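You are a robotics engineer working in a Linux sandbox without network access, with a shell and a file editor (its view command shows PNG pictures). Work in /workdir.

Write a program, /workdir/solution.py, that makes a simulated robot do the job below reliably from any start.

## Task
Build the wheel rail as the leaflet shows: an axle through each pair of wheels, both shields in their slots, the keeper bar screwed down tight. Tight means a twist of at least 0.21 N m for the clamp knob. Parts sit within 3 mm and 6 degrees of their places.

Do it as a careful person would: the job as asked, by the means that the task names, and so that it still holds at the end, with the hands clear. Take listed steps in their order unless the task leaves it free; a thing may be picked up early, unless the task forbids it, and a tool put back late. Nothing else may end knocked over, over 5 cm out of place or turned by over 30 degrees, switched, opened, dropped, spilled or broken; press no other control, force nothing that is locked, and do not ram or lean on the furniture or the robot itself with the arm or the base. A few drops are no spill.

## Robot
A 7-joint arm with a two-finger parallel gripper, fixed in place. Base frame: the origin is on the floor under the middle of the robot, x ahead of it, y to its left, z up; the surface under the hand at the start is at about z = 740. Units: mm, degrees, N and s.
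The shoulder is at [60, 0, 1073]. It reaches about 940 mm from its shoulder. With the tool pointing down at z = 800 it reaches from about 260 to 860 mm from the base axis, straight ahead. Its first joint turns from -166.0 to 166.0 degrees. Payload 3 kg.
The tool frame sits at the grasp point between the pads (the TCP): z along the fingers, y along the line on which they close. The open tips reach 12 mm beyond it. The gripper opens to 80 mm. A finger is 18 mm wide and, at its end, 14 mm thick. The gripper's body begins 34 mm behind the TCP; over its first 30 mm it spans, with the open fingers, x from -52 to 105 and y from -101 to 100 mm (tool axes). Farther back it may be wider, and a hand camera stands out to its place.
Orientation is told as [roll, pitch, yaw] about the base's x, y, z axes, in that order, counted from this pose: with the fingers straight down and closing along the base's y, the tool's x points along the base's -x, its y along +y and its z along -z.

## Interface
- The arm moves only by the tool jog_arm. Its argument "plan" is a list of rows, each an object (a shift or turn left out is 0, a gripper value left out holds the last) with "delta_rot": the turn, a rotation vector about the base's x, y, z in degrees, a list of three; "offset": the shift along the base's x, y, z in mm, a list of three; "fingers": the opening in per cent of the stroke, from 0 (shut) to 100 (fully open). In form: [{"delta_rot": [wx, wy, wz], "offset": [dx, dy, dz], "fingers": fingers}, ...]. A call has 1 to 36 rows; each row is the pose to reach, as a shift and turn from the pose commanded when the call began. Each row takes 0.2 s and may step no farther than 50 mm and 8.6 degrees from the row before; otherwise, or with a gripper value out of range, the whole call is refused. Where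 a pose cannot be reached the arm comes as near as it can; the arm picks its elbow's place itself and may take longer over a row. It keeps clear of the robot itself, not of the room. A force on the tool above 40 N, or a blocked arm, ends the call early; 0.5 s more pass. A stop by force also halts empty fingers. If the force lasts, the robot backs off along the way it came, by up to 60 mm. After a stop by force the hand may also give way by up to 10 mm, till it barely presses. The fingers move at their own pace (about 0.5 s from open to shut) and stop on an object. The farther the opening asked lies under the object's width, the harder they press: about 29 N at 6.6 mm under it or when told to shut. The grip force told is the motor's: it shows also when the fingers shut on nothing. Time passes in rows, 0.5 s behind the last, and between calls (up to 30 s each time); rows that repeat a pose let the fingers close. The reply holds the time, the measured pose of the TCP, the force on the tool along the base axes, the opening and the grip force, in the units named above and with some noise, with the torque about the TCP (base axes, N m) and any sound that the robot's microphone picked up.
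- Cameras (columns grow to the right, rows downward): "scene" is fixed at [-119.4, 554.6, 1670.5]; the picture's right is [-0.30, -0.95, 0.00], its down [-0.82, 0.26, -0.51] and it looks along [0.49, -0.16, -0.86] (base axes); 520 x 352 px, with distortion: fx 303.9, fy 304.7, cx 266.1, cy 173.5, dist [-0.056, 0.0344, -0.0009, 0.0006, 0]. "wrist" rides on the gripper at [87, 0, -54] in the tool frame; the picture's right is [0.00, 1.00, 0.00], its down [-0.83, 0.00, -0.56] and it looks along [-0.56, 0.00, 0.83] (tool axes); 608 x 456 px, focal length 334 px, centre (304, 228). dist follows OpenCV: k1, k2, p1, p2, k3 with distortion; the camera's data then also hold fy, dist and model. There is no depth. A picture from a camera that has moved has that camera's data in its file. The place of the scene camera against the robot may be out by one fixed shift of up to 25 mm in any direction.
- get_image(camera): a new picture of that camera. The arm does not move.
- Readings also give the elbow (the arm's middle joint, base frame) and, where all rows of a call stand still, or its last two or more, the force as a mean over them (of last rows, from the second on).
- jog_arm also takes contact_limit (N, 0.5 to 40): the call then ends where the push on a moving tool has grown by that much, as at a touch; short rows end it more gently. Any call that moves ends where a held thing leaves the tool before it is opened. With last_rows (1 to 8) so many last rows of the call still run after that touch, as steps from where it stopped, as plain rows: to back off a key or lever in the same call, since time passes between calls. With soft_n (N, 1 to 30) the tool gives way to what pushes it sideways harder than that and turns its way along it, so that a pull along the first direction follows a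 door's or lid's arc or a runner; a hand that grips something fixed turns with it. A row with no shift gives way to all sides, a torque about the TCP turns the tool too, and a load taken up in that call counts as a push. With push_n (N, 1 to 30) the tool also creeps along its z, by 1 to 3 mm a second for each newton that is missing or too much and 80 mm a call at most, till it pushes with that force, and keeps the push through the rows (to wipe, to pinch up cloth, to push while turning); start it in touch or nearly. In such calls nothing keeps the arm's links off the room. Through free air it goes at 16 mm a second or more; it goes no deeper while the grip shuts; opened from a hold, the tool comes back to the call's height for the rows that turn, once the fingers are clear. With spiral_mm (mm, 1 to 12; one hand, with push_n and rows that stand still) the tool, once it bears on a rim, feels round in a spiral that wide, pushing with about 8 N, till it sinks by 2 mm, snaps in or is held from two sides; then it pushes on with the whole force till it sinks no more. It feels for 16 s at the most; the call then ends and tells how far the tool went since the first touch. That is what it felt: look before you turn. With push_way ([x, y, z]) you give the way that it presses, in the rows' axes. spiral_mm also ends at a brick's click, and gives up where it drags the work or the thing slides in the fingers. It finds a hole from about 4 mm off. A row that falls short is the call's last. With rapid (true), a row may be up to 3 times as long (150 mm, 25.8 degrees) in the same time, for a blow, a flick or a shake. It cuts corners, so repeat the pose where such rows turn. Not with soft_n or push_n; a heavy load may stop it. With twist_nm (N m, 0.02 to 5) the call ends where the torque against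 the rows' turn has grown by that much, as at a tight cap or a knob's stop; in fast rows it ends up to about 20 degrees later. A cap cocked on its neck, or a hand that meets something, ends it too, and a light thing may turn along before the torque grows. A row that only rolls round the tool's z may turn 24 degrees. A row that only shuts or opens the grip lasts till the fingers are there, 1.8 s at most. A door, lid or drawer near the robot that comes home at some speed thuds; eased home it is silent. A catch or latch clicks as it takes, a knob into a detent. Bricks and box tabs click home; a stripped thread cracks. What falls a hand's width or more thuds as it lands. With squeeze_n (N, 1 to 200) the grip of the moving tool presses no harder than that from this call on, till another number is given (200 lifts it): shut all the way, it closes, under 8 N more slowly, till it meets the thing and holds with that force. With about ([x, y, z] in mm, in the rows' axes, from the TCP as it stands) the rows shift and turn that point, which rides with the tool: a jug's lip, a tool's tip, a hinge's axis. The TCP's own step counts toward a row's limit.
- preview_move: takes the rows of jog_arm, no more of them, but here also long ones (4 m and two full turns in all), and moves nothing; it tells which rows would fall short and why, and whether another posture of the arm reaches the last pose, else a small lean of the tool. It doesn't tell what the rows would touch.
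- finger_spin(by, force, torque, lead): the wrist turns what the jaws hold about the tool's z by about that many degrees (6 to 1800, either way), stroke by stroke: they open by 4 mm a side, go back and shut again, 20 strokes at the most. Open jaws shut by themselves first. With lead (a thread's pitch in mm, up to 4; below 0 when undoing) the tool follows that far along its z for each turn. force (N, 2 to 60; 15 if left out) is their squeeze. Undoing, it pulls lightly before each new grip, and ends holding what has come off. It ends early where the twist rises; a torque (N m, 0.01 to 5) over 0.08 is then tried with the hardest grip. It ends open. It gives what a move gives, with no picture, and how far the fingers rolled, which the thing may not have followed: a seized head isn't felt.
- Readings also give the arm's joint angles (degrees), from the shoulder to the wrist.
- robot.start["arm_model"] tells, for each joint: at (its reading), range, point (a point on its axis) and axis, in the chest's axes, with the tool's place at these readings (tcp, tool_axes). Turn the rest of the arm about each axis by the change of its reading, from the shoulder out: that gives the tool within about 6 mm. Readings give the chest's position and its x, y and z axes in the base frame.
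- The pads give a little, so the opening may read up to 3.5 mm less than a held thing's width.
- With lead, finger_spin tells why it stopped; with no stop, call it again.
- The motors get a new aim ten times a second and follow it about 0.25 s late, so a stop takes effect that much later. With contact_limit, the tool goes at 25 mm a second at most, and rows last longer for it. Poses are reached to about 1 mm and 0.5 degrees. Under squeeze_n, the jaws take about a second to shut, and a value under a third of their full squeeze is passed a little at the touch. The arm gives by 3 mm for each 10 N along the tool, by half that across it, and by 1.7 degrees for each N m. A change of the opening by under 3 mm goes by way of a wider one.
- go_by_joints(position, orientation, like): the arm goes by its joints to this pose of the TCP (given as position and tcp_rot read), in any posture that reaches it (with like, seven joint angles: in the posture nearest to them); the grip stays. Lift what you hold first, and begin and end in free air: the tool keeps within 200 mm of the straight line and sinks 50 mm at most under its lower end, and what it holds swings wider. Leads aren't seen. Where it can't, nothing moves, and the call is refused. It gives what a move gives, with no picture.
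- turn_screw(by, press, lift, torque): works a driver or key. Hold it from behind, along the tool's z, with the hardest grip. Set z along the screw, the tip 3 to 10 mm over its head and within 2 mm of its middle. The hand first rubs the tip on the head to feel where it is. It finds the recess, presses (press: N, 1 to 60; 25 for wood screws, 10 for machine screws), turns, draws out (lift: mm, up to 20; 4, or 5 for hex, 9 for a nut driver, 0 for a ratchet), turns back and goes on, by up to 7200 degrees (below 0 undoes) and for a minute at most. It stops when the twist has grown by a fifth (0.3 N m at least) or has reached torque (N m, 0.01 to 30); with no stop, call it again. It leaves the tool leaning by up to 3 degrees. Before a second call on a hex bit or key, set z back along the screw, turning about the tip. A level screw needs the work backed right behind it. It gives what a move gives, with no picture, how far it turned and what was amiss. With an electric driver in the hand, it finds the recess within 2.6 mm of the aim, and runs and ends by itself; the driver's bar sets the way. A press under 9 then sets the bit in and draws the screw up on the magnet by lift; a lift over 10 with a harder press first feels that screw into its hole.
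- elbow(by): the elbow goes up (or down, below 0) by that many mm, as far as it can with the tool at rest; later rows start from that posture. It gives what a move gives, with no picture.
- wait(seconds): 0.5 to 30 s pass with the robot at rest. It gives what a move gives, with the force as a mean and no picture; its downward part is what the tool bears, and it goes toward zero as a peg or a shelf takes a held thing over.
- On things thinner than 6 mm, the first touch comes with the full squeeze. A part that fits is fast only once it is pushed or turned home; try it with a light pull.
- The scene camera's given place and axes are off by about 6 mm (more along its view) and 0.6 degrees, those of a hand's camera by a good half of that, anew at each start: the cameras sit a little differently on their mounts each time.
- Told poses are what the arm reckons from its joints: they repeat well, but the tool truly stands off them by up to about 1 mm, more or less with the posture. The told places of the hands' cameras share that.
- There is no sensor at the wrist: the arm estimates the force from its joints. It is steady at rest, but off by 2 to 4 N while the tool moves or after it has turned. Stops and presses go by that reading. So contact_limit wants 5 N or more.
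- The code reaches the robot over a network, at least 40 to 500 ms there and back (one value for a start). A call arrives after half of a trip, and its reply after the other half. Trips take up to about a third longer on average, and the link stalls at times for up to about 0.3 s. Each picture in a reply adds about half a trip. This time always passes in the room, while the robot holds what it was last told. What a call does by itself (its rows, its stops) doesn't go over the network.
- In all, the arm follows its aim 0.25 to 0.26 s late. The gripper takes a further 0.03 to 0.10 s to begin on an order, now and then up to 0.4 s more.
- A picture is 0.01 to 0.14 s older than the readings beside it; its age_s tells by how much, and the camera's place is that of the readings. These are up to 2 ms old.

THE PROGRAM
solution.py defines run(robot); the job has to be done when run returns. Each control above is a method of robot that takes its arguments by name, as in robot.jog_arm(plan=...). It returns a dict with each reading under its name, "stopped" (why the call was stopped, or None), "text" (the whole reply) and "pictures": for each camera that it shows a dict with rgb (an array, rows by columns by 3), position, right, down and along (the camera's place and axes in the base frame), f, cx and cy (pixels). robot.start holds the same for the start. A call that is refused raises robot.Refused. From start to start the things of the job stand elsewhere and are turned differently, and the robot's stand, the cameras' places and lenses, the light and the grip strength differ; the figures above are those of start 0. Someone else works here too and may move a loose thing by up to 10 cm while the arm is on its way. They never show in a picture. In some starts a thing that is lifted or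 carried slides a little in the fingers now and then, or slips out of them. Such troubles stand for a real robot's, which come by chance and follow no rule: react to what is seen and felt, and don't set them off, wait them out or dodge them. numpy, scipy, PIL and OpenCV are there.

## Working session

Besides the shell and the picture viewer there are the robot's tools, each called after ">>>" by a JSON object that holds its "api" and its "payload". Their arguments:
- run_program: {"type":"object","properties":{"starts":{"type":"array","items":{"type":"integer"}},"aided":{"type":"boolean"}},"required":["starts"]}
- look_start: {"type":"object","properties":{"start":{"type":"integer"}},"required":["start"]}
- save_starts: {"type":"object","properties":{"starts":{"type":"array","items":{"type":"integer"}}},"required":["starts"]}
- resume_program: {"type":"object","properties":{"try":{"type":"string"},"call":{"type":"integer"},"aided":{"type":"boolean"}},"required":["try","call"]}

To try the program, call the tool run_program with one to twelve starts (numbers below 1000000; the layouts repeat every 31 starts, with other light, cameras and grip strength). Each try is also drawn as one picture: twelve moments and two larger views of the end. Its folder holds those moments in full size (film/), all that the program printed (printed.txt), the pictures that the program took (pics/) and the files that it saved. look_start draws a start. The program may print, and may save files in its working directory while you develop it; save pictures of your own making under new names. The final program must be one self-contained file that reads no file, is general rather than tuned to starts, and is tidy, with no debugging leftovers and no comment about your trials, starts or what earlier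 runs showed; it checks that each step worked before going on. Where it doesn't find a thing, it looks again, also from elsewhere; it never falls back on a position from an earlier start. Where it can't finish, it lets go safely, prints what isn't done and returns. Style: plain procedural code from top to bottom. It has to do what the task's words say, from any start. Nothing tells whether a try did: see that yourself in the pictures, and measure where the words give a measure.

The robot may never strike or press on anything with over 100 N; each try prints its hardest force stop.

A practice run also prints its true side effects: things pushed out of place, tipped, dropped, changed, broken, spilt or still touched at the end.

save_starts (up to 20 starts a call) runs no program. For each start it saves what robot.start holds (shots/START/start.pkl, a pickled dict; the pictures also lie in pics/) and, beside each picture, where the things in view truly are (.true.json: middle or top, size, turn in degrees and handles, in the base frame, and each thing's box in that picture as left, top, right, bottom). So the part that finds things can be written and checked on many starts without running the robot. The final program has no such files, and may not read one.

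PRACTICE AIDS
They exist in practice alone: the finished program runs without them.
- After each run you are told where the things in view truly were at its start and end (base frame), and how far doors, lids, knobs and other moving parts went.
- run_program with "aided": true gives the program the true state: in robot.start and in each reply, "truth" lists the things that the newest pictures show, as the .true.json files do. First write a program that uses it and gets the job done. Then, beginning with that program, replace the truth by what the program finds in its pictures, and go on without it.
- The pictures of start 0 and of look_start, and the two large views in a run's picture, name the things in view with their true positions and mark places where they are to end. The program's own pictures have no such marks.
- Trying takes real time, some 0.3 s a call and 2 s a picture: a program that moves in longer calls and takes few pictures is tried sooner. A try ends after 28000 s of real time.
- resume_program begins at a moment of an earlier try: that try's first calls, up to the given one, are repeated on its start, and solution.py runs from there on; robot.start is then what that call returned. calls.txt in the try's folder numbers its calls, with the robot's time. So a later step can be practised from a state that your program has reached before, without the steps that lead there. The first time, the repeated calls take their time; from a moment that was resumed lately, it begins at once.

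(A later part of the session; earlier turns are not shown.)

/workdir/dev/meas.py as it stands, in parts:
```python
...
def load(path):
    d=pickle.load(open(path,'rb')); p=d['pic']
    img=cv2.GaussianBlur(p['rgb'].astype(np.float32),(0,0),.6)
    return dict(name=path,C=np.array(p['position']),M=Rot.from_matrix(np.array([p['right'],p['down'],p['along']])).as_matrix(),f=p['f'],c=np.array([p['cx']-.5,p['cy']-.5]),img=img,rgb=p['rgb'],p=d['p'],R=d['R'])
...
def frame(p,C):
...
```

View /workdir/view/a.png

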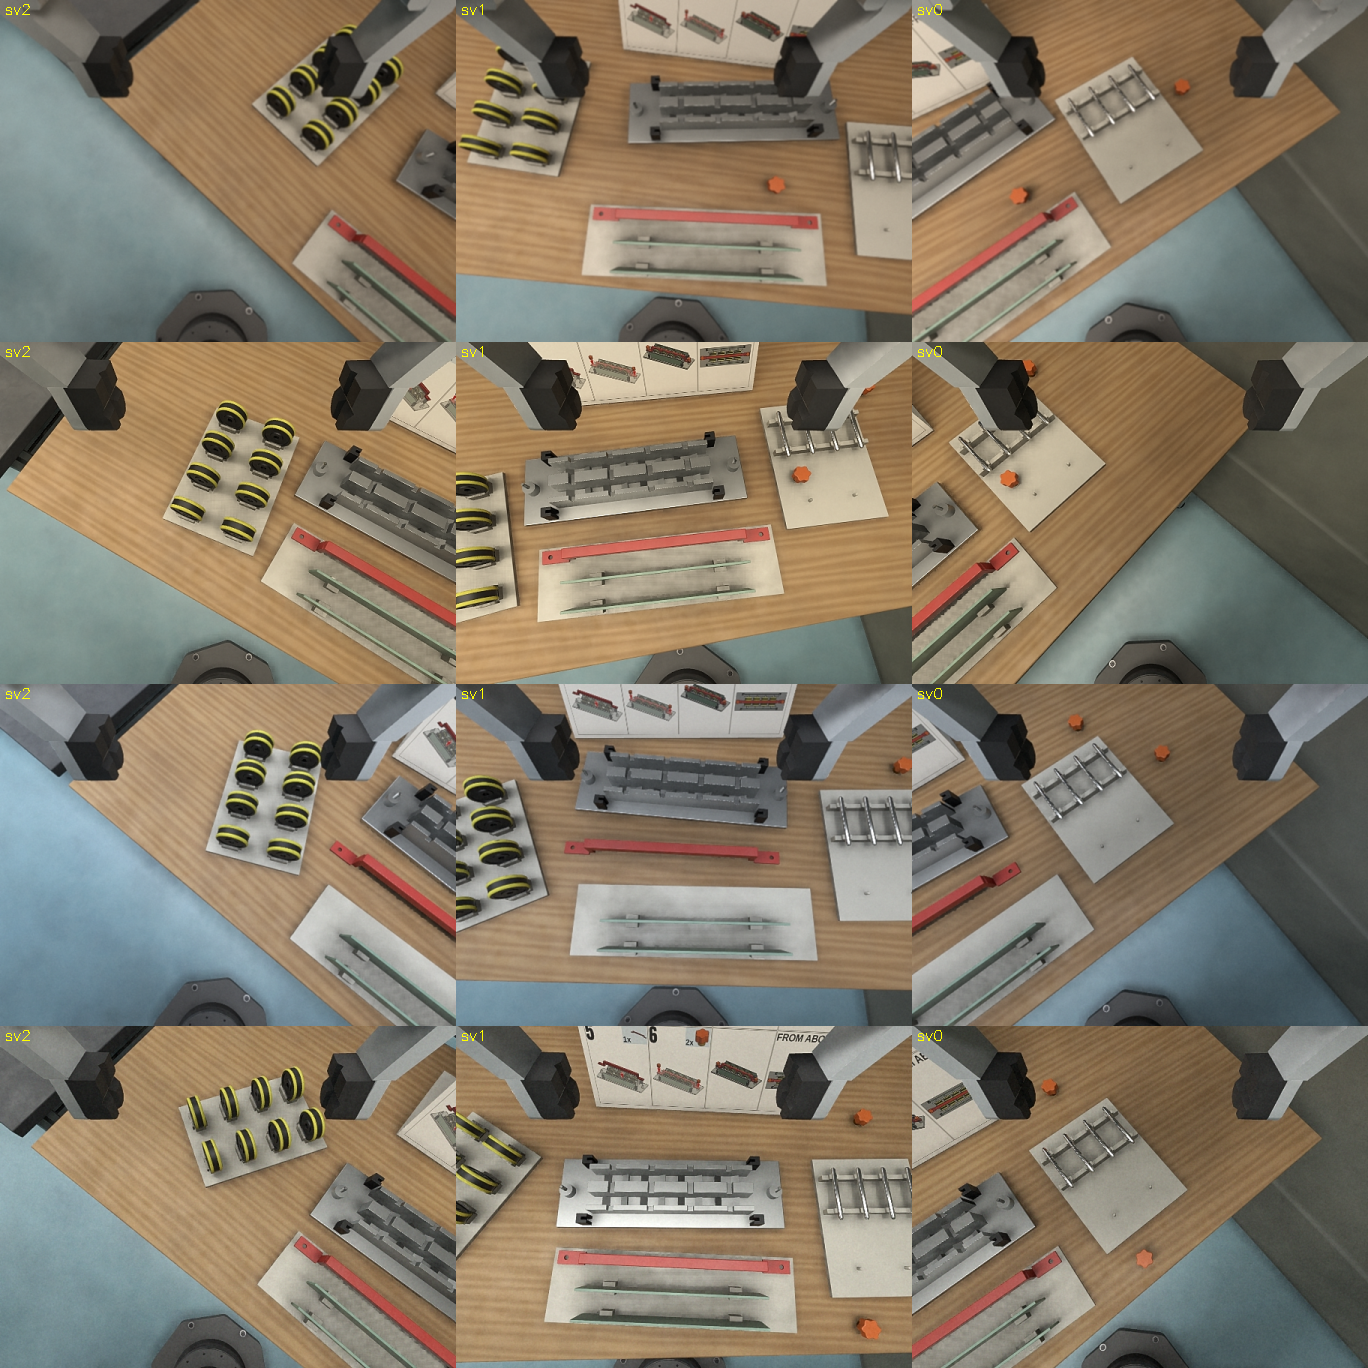

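```bash
cd /workdir && ls && cat dev/base.py && cat dev/meas.py
```

```text
dev
pics
runs
shots
solution.py
start0
view
import numpy as np, cv2, pickle
from scipy.spatial.transform import Rotation as Rot
R0 = np.diag([-1., 1., -1.])
CAM_T = np.array([87., 0, -54])
def rz(a): return Rot.from_euler('z', a, degrees=True).as_matrix()
def ry(a): return Rot.from_euler('y', a, degrees=True).as_matrix()
def rx(a): return Rot.from_euler('x', a, degrees=True).as_matrix()
def tool(yaw, pitch=0, roll=0): return rz(yaw) @ ry(pitch) @ rx(roll) @ R0
S = {}
LOG = []
def note(r):
    S['r'] = r
    S['p'] = np.array(r['position'], float)
    S['R'] = Rot.from_euler('xyz', r['tcp_rot'], degrees=True).as_matrix() @ R0
    return r
def begin(robot):
    S['robot'] = robot
    note(robot.start)
    S['cp'], S['cR'] = S['p'].copy(), S['R'].copy()
def move(p=None, R=None, fingers=None, step=45, turn=8, hold=0, **kw):
    p = S['cp'] if p is None else np.array(p, float)
    R = S['cR'] if R is None else R
    while True:
        d = p - S['cp']
        w = Rot.from_matrix(R @ S['cR'].T).as_rotvec(degrees=True)
        n = int(max(1, np.ceil(np.linalg.norm(d) / step), np.ceil(np.linalg.norm(w) / turn)))
        m = min(n, 36 - hold)
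        rows = [{'offset': (d * i / n).tolist(), 'delta_rot': (w * i / n).tolist()} for i in list(range(1, m + 1)) + [m] * hold]
        if fingers is not None:
            for r in rows: r['fingers'] = fingers / 0.8
        r = note(S['robot'].jog_arm(plan=rows, **kw))
        if r['stopped']:
            print('STOP', r['stopped'])
            S['cp'], S['cR'] = S['p'].copy(), S['R'].copy()
            return r
        S['cp'] = S['cp'] + d * m / n
        S['cR'] = Rot.from_rotvec(w * m / n, degrees=True).as_matrix() @ S['cR']
        if m == n: return r
def snap(name, cam='wrist'):
    r = S['robot'].get_image(camera=cam)
    pic = r['pictures'][cam]
    pickle.dump({'pic': pic, 'p': S['p'], 'R': S['R'], 'truth': r.get('truth'), 'opening': S['r']['opening'], 'q': S['r']['joint angles']}, open(name + '.pkl', 'wb'))
    return pic
def look(target, yaw, pitch, dist, name):
    R = tool(yaw, pitch)
    along = R @ np.array([-0.56, 0, 0.83])
    up = -(R @ np.array([-0.83, 0, -0.56]))
    v = along + 0.2 * up; v /= np.linalg.norm(v)
    p = np.array(target) - v * dist - R @ CAM_T
    r = move(p, R)
    r = note(S['robot'].wait(seconds=0.6))
    print(name, np.round(p, 1), np.round(S['p'] - p, 1), r['joint angles'])
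    return snap(name)
def things(name, r=None):
    t = (r or S['robot'].start)['truth']
    if isinstance(t, dict): t = t['things']
    return [x for x in t if x['name'] == name]
import pickle,numpy as np,cv2
from scipy.spatial.transform import Rotation as Rot
from scipy.optimize import least_squares
np.set_printoptions(precision=2,suppress=True,linewidth=160)
def load(path):
    d=pickle.load(open(path,'rb')); p=d['pic']
    img=cv2.GaussianBlur(p['rgb'].astype(np.float32),(0,0),.6)
    return dict(name=path,C=np.array(p['position']),M=Rot.from_matrix(np.array([p['right'],p['down'],p['along']])).as_matrix(),f=p['f'],c=np.array([p['cx']-.5,p['cy']-.5]),img=img,rgb=p['rgb'],p=d['p'],R=d['R'])
def cam(v,m):
    return v['C']+v['M'].T@m[3:6], Rot.from_rotvec(m[:3],degrees=True).as_matrix()@v['M']
def proj(v,m,P):
    C,M=cam(v,m); d=(P-C)@M.T; xy=d[...,:2]/np.maximum(d[...,2:],1)
    if len(m)>6: xy=xy*(1+m[6]/100+m[7]/100*(xy**2).sum(-1,keepdims=True))
    return v['c']+v['f']*xy
def box_edges(lo,hi):
    E=[]
    for ax in range(3):
        a,b=(ax+1)%3,(ax+2)%3
        for s in (lo,hi):
            for t in (lo,hi):
                p=np.zeros(3);p[a]=s[a];p[b]=t[b];q=p.copy();p[ax]=lo[ax];q[ax]=hi[ax];E.append((p,q))
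    return E
def prism(profile,d):
    P=np.array(profile,float);Q=P+d
    return [(P[i],P[i-1]) for i in range(len(P))]+[(Q[i],Q[i-1]) for i in range(len(P))]+list(zip(P,Q))
def cyl(a,b,r,C,n=24,r2=None):
    a,b=np.array(a,float),np.array(b,float);w=(b-a)/np.linalg.norm(b-a)
    d=C-a;d=d-w*(d@w);L=np.linalg.norm(d);e=d/L;g=np.cross(w,e)
    E=[]
    t=np.linspace(0,2*np.pi,n+1);ring=r*(np.outer(np.cos(t),e)+np.outer(np.sin(t),g))/np.cos(np.pi/n)
    for o in (a,b): E+=list(zip(o+ring[:-1],o+ring[1:]))
    k=min(r/L,1)
    for s in (-1,1):
        o=r*(e*k+s*g*np.sqrt(1-k*k));E.append((a+o,b+o))
    return E
def hidden(P,C,boxes,cyls=()):
    D=C-P;h=np.zeros(len(P),bool);D=np.where(abs(D)<1e-6,1e-6,D)
    for lo,hi in boxes:
        lo,hi=np.minimum(lo,hi)+.15,np.maximum(lo,hi)-.15
        t0,t1=(lo-P)/D,(hi-P)/D
        h|=np.maximum(np.minimum(t0,t1).max(1),0)<np.maximum(t0,t1).min(1)
    for a,b,r in cyls:
        a,b=np.array(a,float),np.array(b,float);L=np.linalg.norm(b-a);w=(b-a)/L
        o=P-a;ow,dw=o@w,D@w;o2=o-np.outer(ow,w);d2=D-np.outer(dw,w)
        A=(d2**2).sum(1);B=(o2*d2).sum(1);disc=B*B-A*((o2**2).sum(1)-(r-.15)**2)
        s=np.sqrt(np.maximum(disc,0));u0,u1=(.15-ow)/dw,(L-.15-ow)/dw
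        h|=(disc>0)&(np.maximum(np.maximum((-B-s)/A,np.minimum(u0,u1)),0)<np.minimum((-B+s)/A,np.maximum(u0,u1)))
    return h
def fit(views,model,par,free,mount,free_mount=True,reach=(6,4,3,2,2),top=320,out=None,crop=None,prior=.3):
    par=dict(par);mount=np.array(mount,float);par0=dict(par)
    def world(par):
        return Rot.from_euler('z',par['yaw'],degrees=True).as_matrix(),np.array([par['x'],par['y'],par['z']])
    def pts(par,v,m,sel=None):
        F,o=world(par);C=F.T@(cam(v,m)[0]-o)
        E,B,Y=model(par,C);E=np.array(E)
        if sel is None:
            L=np.linalg.norm(E[:,1]-E[:,0],axis=1);n=np.maximum(1,np.minimum(L/2,np.sqrt(L)*2.5)).astype(int)
            i=np.repeat(np.arange(len(E)),n);t=np.concatenate([(np.arange(k)+1)/(k+1) for k in n])
            P=E[i,0]+(E[i,1]-E[i,0])*t[:,None];k=~hidden(P,C,B,Y);sel=(i[k],t[k])
        i,t=sel;T=E[i,1]-E[i,0]
        return (E[i,0]+T*t[:,None])@F.T+o,T@F.T,sel
    for r in reach:
        obs=[]
        for v in views:
            P,T,sel=pts(par,v,mount);q=proj(v,mount,P);t=proj(v,mount,P+T*.01)-q;t/=np.linalg.norm(t,axis=1)[:,None]+1e-12
            n=t[:,::-1]*[1,-1];s=np.arange(-r-1,r+1.1,.5)
            prof=0
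            for a in (-1.5,0,1.5):
                g=(q[:,None]+n[:,None]*s[:,None]+t[:,None]*a).astype('f');prof=prof+cv2.remap(v['img'],g[...,0],g[...,1],cv2.INTER_CUBIC)/3
            G=np.linalg.norm(prof[:,2:]-prof[:,:-2],axis=2);s=s[1:-1]
            pk=(G[:,1:-1]>=G[:,2:])&(G[:,1:-1]>=G[:,:-2]);j=(G[:,1:-1]*pk).argmax(1)+1;I=np.arange(len(j))
            a,b,c=G[I,j-1],G[I,j],G[I,j+1];d=s[j]+.25*(a-c)/np.minimum(a-2*b+c,-1e-6)
            k=pk[I,j-1]&(b>7)&(q[:,0]>5)&(q[:,0]<602)&(q[:,1]>5)&(q[:,1]<top)
            obs.append((v,(sel[0][k],sel[1][k]),(q+n*d[:,None])[k],n[k]))
        def res(x):
            p=dict(par,**dict(zip(free,x)));m=x[len(free):] if free_mount else mount
            return np.concatenate([((proj(v,m,pts(p,v,m,sel)[0])-q)*n).sum(1) for v,sel,q,n in obs]+[[(p[k]-par0[k])*prior for k in free]])
        x0=np.r_[[par[k] for k in free],mount if free_mount else []]
        sol=least_squares(res,x0,loss='cauchy',f_scale=r/4,x_scale='jac',max_nfev=12)
        par.update(zip(free,sol.x))
        if free_mount: mount=sol.x[len(free):]
    print('n',len(sol.fun),'med',np.median(abs(sol.fun)).round(3),{k:round(float(par[k]),2) for k in free},mount)
    if out:
        ims=[]
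        for v in [views[i] for i in out]:
            im=cv2.resize(v['rgb'][:,:,::-1],None,fx=3,fy=3,interpolation=cv2.INTER_CUBIC)
            for x,y in proj(v,mount,pts(par,v,mount)[0]): cv2.circle(im,(int(np.clip(x*3+1.5,-9,9999)),int(np.clip(y*3+1.5,-9,9999))),1,(255,0,255),-1)
            im=im[::-1,::-1]
            if crop: im=im[crop[1]*3:crop[3]*3,crop[0]*3:crop[2]*3]
            ims.append(im)
        cv2.imwrite('view/a.png',np.vstack(ims))
    return par,mount
def frame(p,C):
    E=box_edges([-p['L'],-p['W'],0],[p['L'],p['W'],p['t']]);B=[([-p['L'],-p['W'],-5],[p['L'],p['W'],p['t']])];Y=[]
    xs=np.array([-1.5,-.5,.5,1.5])*p['pitch']
    for y0,y1,top in ((-p['m'],p['m'],p['mtop']),(p['o0'],p['o1'],p['top']),(-p['o1'],-p['o0'],p['top'])):
        prof=[(-p['rl'],y0,p['t']),(-p['rl'],y0,top)]
        for x in xs: prof+=[(x-p['nt'],y0,top),(x-p['nw'],y0,p['nf']),(x+p['nw'],y0,p['nf']),(x+p['nt'],y0,top)]
        prof+=[(p['rl'],y0,top),(p['rl'],y0,p['t'])]
        E+=prism(prof,[0,y1-y0,0]);B.append(([-p['rl'],y0,0],[p['rl'],y1,p['nf']]))
        for a,b in zip(np.r_[-p['rl'],xs+p['nt']],np.r_[xs-p['nt'],p['rl']]): B.append(([a,y0,0],[b,y1,top]))
    for sx in (-1,1):
        for sy in (-1,1):
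            prof=np.array([(p['px0'],p['py0']),(p['px1'],p['py0']),(p['px1'],p['py1']),(p['px0'],p['py1']),(p['px0'],p['sy1']),(p['sx'],p['sy1']),(p['sx'],p['sy0']),(p['px0'],p['sy0'])])*[sx,sy]
            E+=prism(np.c_[prof,[p['t']]*8],[0,0,p['pt']-p['t']])
            for a,b in ((0,(1,7)),(4,(1,2)),((5,0),2)):
                g=lambda a:list(prof[a]) if isinstance(a,int) else [prof[a[0]][0],prof[a[1]][1]]
                B.append((g(a)+[0],g(b)+[p['pt']]))
        x=sx*p['st']
        for c in (([x,0,p['t']],[x,0,p['bt']],p['br']),([x,0,p['bt']],[x,0,p['stt']],p['sr'])): E+=cyl(*c,C);Y.append(c)
    return E,B,Y
if __name__=='__main__':
    V=[load(f'runs/007_start2/f{i}.pkl') for i in (0,1,2,3,4,5,6,8,9,10,11)]
    for v in V[:4]: print(v['R'].T@(v['C']-v['p']),(v['M']@v['R']).round(4)[2]*100)
    par=dict(x=524,y=416,z=740,yaw=-40,L=195,W=62,t=8,pitch=64,m=9,o0=31,o1=39,top=45,mtop=45,rl=134,nt=5.5,nw=4.5,nf=38,px0=134,px1=151,py0=43,py1=59,sy0=47.5,sy1=54,sx=143.5,pt=37,st=178,bt=24,br=11,stt=42,sr=3)
    par,m=fit(V,frame,par,['x','y','z','yaw'],np.zeros(6),reach=(8,5,3))
    free=[k for k in par if k not in('L',)]
    par,m=fit(V,frame,par,free,m,reach=(4,3,2,2),out=[6,4],crop=(100,150,560,456))
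    pickle.dump((par,m),open('dev/frame.pkl','wb'))
    fit(V,frame,par,free,np.r_[m,0,0],reach=(2,))
    for v in V: fit([v],frame,par,['x','y','z','yaw'],m,False,reach=(2,))
```

```bash
cd /workdir && cat dev/exp0.py | head -150; echo ------; cat dev/exp1.py | head -150; echo -----; cat solution.py; cat dev/show.py; ls dev runs
```

```text
def err(tag):
    r = S['r']
    extra = [l for l in r['text'].split('\n') if l.split(':')[0] not in ('clock','position','tcp_rot','ft_force','torque','opening','grip_force','joint angles','elbow','chest position','chest axes',"joints allow a turn about the tool's z of")]
    print(tag, r["clock"], np.round(F.T @ (S["p"] - O), 1), r["tcp_rot"][2], np.round(F.T @ r["ft_force"], 1), r["torque"][2], r["opening"], [e[:70] for e in extra if "mean f" not in e])
F = rz(-39.54); O = np.array([524.36, 415.48, 0]); FY = -39.54
def fp(x, y, z): return O + F @ [x, y, z]
def fine(p, R):
    for i in range(4):
        e = p - S['p']; w = R @ S['R'].T
        if np.linalg.norm(e[:2]) < .3 and np.degrees(Rot.from_matrix(w).magnitude()) < .15: break
        move(S['cp'] + e * .8, Rot.from_rotvec(Rot.from_matrix(w).as_rotvec() * .8).as_matrix() @ S['cR'], hold=2)
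        print('   fine', np.round(S['p'] - p, 2), np.round(Rot.from_matrix(S['R'] @ R.T).as_rotvec(degrees=True), 2))
def up(z): move([*S['cp'][:2], z])
def rel(d, **kw): return move(S['cp'] + d, **kw)
def pick(p, R, g):
    move([*p[:2], 885], R, fingers=g); move(p, hold=1); err('at'); move(fingers=0, hold=2); err('shut'); up(885); err('up')
np.set_printoptions(suppress=True)
------
def err(tag):
    r = S['r']
    extra = [l for l in r['text'].split('\n') if l.split(':')[0] not in ('clock','position','tcp_rot','ft_force','torque','opening','grip_force','joint angles','elbow','chest position','chest axes',"joints allow a turn about the tool's z of")]
    print(tag, r['clock'], np.round(F.T @ (S['p'] - O), 1), np.round(S['p'] - S['cp'], 1), np.round(Rot.from_matrix(S['R'] @ S['cR'].T).as_rotvec(degrees=True), 2), np.round(F.T @ r['ft_force'], 1), np.round(F.T @ r['torque'],2), r['opening'], r['grip_force'], extra)
F = rz(-39.54); O = np.array([524.36, 415.48, 0]); FY = -39.54
def fp(x, y, z): return O + F @ [x, y, z]
def fine(p, R):
    for i in range(4):
        e = p - S['p']; w = R @ S['R'].T
        if np.linalg.norm(e[:2]) < .3 and np.degrees(Rot.from_matrix(w).magnitude()) < .15: break
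        move(S['cp'] + e * .8, Rot.from_rotvec(Rot.from_matrix(w).as_rotvec() * .8).as_matrix() @ S['cR'], hold=2)
        print('   fine', np.round(S['p'] - p, 2), np.round(Rot.from_matrix(S['R'] @ R.T).as_rotvec(degrees=True), 2))
def up(z): move([*S['cp'][:2], z])
def rel(d, **kw): return move(S['cp'] + d, **kw)
def pick(p, R, g):
    move([*p[:2], 885], R, fingers=g); move(p, hold=1); err('at'); move(fingers=0, hold=2); err('shut'); up(885); err('up')
def run(robot):
    begin(robot)
    for k, (wx, y) in enumerate(((44, 19.8), (-44, -19.8))):
        w = np.array([216.8, 588.5, 779]) + rz(-44.8) @ [wx, -93, 20]
        pick(w, tool(135.2), 36)
        R = tool(FY + 180)
        move(fp(96, y, 885), R); move(fp(96, y, 843), hold=2); err('hover'); fine(fp(96, y, 843), R); snap('wh%d' % k)
        rel([0, 0, -44], step=5, contact_limit=7); err('down')
        move(fingers=25); err('open'); up(885)
    snap('wh2')
    a = np.array([797.25, 203.9, 766]) + rz(-57.63) @ [-66, -12, 0]
    pick(a, tool(32.37), 24); snap('ax0')
    R = tool(FY + 90)
    move(fp(96, -92, 885), R); move(fp(96, -92, 798), hold=2); fine(fp(96, -92, 798), R); snap('ax1')
    rel([0, 0, -13.5], step=5, contact_limit=7); err('low')
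    rel(F @ [0, 42, 0], step=5, contact_limit=12); err('in'); snap('ax2')
    move(fingers=16); rel(F @ [0, -48, 0]); move(fingers=0); snap('ax3')
    move(fp(96, -55, 786), step=5, contact_limit=15); err('push'); rel(F @ [0, -5, 0]); up(885); move(fp(96, 30, 885)); snap('ax4')
    R = tool(FY + 180)
    for k, (sy, y) in enumerate(((21, 50.55), (-21, -50.55))):
        s = np.array([342.3, 285.5, 786]) + rz(-41.92) @ [0, sy, 0]
        pick(s, tool(138.08), 20)
        move(fp(0, y, 885), R); move(fp(0, y, 826), hold=2); err('hover'); fine(fp(0, y, 826), R); snap('sh%d' % k)
        rel([0, 0, -36], step=5, contact_limit=7); err('down'); move(fingers=16); up(885)
    pick(np.array([385.9, 333.8, 776]), tool(138.03), 30)
    move(fp(0, 0, 885), R); move(fp(0, 0, 822), hold=2); err('hover'); fine(fp(0, 0, 822), R); snap('ke')
    rel([0, 0, -26], step=5, contact_limit=7); err('down'); move(fingers=19); err('open'); up(885); move(fingers=80); snap('ke1')
    look(fp(150, 0, 780), FY + 90, 0, 170, 'ke2')
    look([553, 78, 755], 30, 0, 170, 'kn0')
    look([553, 78, 755], 30, -25, 170, 'kn1')
    look([553, 78, 755], 100, 15, 170, 'kn2')
    print(things('clamp knob', S['r']))
-----
import numpy as np, cv2, pickle
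from scipy.spatial.transform import Rotation as Rot
R0 = np.diag([-1., 1., -1.])
CAM_T = np.array([87., 0, -54])
def rz(a): return Rot.from_euler('z', a, degrees=True).as_matrix()
def ry(a): return Rot.from_euler('y', a, degrees=True).as_matrix()
def rx(a): return Rot.from_euler('x', a, degrees=True).as_matrix()
def tool(yaw, pitch=0, roll=0): return rz(yaw) @ ry(pitch) @ rx(roll) @ R0
S = {}
LOG = []
def note(r):
    S['r'] = r
    S['p'] = np.array(r['position'], float)
    S['R'] = Rot.from_euler('xyz', r['tcp_rot'], degrees=True).as_matrix() @ R0
    return r
def begin(robot):
    S['robot'] = robot
    note(robot.start)
    S['cp'], S['cR'] = S['p'].copy(), S['R'].copy()
def move(p=None, R=None, fingers=None, step=45, turn=8, hold=0, **kw):
    p = S['cp'] if p is None else np.array(p, float)
    R = S['cR'] if R is None else R
    while True:
        d = p - S['cp']
        w = Rot.from_matrix(R @ S['cR'].T).as_rotvec(degrees=True)
        n = int(max(1, np.ceil(np.linalg.norm(d) / step), np.ceil(np.linalg.norm(w) / turn)))
        m = min(n, 36 - hold)
        rows = [{'offset': (d * i / n).tolist(), 'delta_rot': (w * i / n).tolist()} for i in list(range(1, m + 1)) + [m] * hold]
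        if fingers is not None:
            for r in rows: r['fingers'] = fingers / 0.8
        r = note(S['robot'].jog_arm(plan=rows, **kw))
        if r['stopped']:
            print('STOP', r['stopped'])
            S['cp'], S['cR'] = S['p'].copy(), S['R'].copy()
            return r
        S['cp'] = S['cp'] + d * m / n
        S['cR'] = Rot.from_rotvec(w * m / n, degrees=True).as_matrix() @ S['cR']
        if m == n: return r
def snap(name, cam='wrist'):
    r = S['robot'].get_image(camera=cam)
    pic = r['pictures'][cam]
    pickle.dump({'pic': pic, 'p': S['p'], 'R': S['R'], 'truth': r.get('truth'), 'opening': S['r']['opening'], 'q': S['r']['joint angles']}, open(name + '.pkl', 'wb'))
    return pic
def look(target, yaw, pitch, dist, name):
    R = tool(yaw, pitch)
    along = R @ np.array([-0.56, 0, 0.83])
    up = -(R @ np.array([-0.83, 0, -0.56]))
    v = along + 0.2 * up; v /= np.linalg.norm(v)
    p = np.array(target) - v * dist - R @ CAM_T
    r = move(p, R)
    r = note(S['robot'].wait(seconds=0.6))
    print(name, np.round(p, 1), np.round(S['p'] - p, 1), r['joint angles'])
    return snap(name)
def things(name, r=None):
    t = (r or S['robot'].start)['truth']
    if isinstance(t, dict): t = t['things']
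    return [x for x in t if x['name'] == name]
def run(robot):
    begin(robot)
    p = robot.start['pictures']['scene']
    c = p['position'] + p['along'] * (740 - p['position'][2]) / p['along'][2]
    az = np.degrees(np.arctan2(c[1], c[0] - 60))
    for i, d in enumerate((-38, 0, 38)):
        move(np.array([60, 0, 0]) + rz(az + d) @ [520, 0, 1100], tool(az + d, 20), hold=2)
        snap('sv%d' % i)
import sys,pickle,cv2,numpy as np
# show.py out scale cols files...
out,sc,cols=sys.argv[1],float(sys.argv[2]),int(sys.argv[3])
ims=[]
for f in sys.argv[4:]:
    crop=None
    if ':' in f: f,c=f.split(':'); crop=[int(x) for x in c.split(',')]
    im=pickle.load(open(f,'rb'))['pic']['rgb'][:,:,::-1] if f.endswith('pkl') else cv2.imread(f)
    if 'scene' not in f and 'film' not in f: im=im[::-1,::-1]
    if crop: im=im[crop[1]:crop[3],crop[0]:crop[2]]
    im=cv2.resize(np.ascontiguousarray(im),None,fx=sc,fy=sc,interpolation=cv2.INTER_CUBIC if sc>=1 else cv2.INTER_AREA)
    cv2.putText(im,f.split('/')[-1][:-4],(4,14),0,.5,(0,255,255),1)
    ims.append(im)
h=max(i.shape[0] for i in ims);w=max(i.shape[1] for i in ims)
ims=[cv2.copyMakeBorder(i,0,h-i.shape[0],0,w-i.shape[1],0) for i in ims]
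while len(ims)%cols: ims.append(ims[0]*0)
cv2.imwrite('view/'+out+'.png',np.vstack([np.hstack(ims[i:i+cols]) for i in range(0,len(ims),cols)]))
dev:
base.py
exp0.py
exp1.py
frame.pkl
meas.py
mont.py
ortho_all.py
run_note.txt
show.py
t.py
tri.py

runs:
002_start1
004_start2
005_start2
006_start2
007_start2
008_start2
009_start2
010_start2
011_start2
012_start0
012_start12
012_start15
012_start20
012_start26
012_start4
012_start5
012_start9
```

```bash
cd /workdir && python dev/show.py a 0.9 3 runs/012_start{0,12,26}/sv{2,1,0}.pkl; python -c "
import pickle;print(pickle.load(open('dev/frame.pkl','rb')))"; cat shots/0/pics/*scene*.true.json | head -c 3000; ls shots/0 shots/0/pics
```

```text
({'x': np.float64(525.1112701753833), 'y': np.float64(415.68119085364947), 'z': np.float64(750.9538452192799), 'yaw': np.float64(-39.54479815852402), 'L': 195, 'W': np.float64(60.98440783865082), 't': np.float64(0.3716839338246439), 'pitch': np.float64(63.93901236852659), 'm': np.float64(8.838383763086531), 'o0': np.float64(30.686391737441895), 'o1': np.float64(38.40686028878609), 'top': np.float64(37.099637652239494), 'mtop': np.float64(37.144849039110674), 'rl': np.float64(133.8169046486961), 'nt': np.float64(5.287347055622598), 'nw': np.float64(4.169787235994787), 'nf': np.float64(28.58270006532469), 'px0': np.float64(134.08243556880737), 'px1': np.float64(150.77332729834237), 'py0': np.float64(42.82830078853378), 'py1': np.float64(58.354602408388395), 'sy0': np.float64(47.899885765453654), 'sy1': np.float64(53.25475527363054), 'sx': np.float64(143.17642365222028), 'pt': np.float64(28.578195642959013), 'st': np.float64(178.03096553557617), 'bt': np.float64(16.903011136808388), 'br': np.float64(10.941592113357398), 'stt': np.float64(32.66504285855327), 'sr': np.float64(2.851970499557164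)}, array([-0.33666705, -0.09599887,  0.09344777, -1.66303516,  2.92455596,
       -0.45565106]))
{"time_s": 0.0, "things": [{"name": "wheel rail frame", "centre": [472.0, 481.0, 764.0], "size": [390.0, 124.0, 49.0], "yaw": -40.0, "tilt": 0, "foot_top_z": [740.0, 789.0], "box": [194, 122, 271, 219]}, {"name": "rail wheel", "centre": [56.0, 639.0, 779.0], "size": [56.0, 56.0, 20.0], "yaw": -61.0, "tilt": 90, "foot_top_z": [749.0, 809.0], "box": [208, 286, 228, 307]}, {"name": "rail wheel", "centre": [99.0, 562.0, 779.0], "size": [56.0, 56.0, 20.0], "yaw": -61.0, "tilt": 90, "foot_top_z": [749.0, 809.0], "box": [232, 263, 249, 282]}, {"name": "rail wheel", "centre": [110.0, 669.0, 779.0], "size": [56.0, 56.0, 20.0], "yaw": -61.0, "tilt": 90, "foot_top_z": [749.0, 809.0], "box": [193, 271, 213, 290]}, {"name": "rail wheel", "centre": [153.0, 593.0, 779.0], "size": [56.0, 56.0, 20.0], "yaw": -61.0, "tilt": 90, "foot_top_z": [749.0, 809.0], "box": [217, 248, 235, 267]}, {"name": "rail wheel", "centre": [164.0, 700.0, 779.0], "size": [56.0, 56.0, 20.0], "yaw": -61.0, "tilt": 90, "foot_top_z": [749.0, 809.0], "box": [179, 256, 198, 275]}, {"name": "rail wheel", "centre": [207.0, 623.0, 779.0], "size": [56.0, 56.0, 20.0], "yaw": -61.0, "tilt": 90, "foot_top_z": [749.0, 809.0], "box": [202, 234, 221, 253]}, {"name": "rail wheel", "centre": [218.0, 730.0, 779.0], "size": [56.0, 56.0, 20.0], "yaw": -61.0, "tilt": 90, "foot_top_z": [749.0, 809.0], "box": [166, 241, 185, 260]}, {"name": "rail wheel", "centre": [261.0, 653.0, 779.0], "size": [56.0, 56.0, 20.0], "yaw": -61.0, "tilt": 90, "foot_top_z": [749.0, 809.0], "box": [189, 221, 206, 239]}, {"name": "steel axle", "centre": [594.0, 249.0, 766.0], "size": [8.0, 8.0, 92.0], "yaw": -43.0, "tilt": 90, "foot_top_z": [762.0, 770.0], "box":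 [274, 118, 296, 127]}, {"name": "steel axle", "centre": [626.0, 219.0, 766.0], "size": [8.0, 8.0, 92.0], "yaw": -43.0, "tilt": 90, "foot_top_z": [762.0, 770.0], "box": [279, 110, 298, 118]}, {"name": "steel axle", "centre": [658.0, 189.0, 766.0], "size": [8.0, 8.0, 92.0], "yaw": -43.0, "tilt": 90, "foot_top_z": [762.0, 770.0], "box": [283, 103, 299, 109]}, {"name": "steel axle", "centre": [691.0, 159.0, 766.0], "size": [8.0, 8.0, 92.0], "yaw": -43.0, "tilt": 90, "foot_top_z": [762.0, 770.0], "box": [287, 96, 300, 102]}, {"name": "side shield", "centre": [287.0, 287.0, 768.0], "size": [284.0, 4.0, 46.0], "yaw": -45.0, "tilt": 0, "foot_top_z": [745.0, 791.0], "box": [287, 161, 321, 230]}, {"name": "side shield", "centre": [317.0, 317.0, 768.0], "size": [284.0, 4.0, 46.0], "yaw": -45.0, "tilt": 0, "foot_top_z": [745.0, 791.0], "box": [275, 162, 309, 225]}, {"name": "keeper bar", "centre": [392.0, 389.0, 759.0], "size": [384.0, 22.0, 38.0], "yaw": 140.0, "tilt": 0, "foot_top_z": [740.0, 778.0], "box": [241, 137, 286, 228]}]}shots/0:
pics
start.pkl

shots/0/pics:
000_scene.json
000_scene.png
000_scene.true.json
000_wrist.json
000_wrist.png
000_wrist.true.json
```

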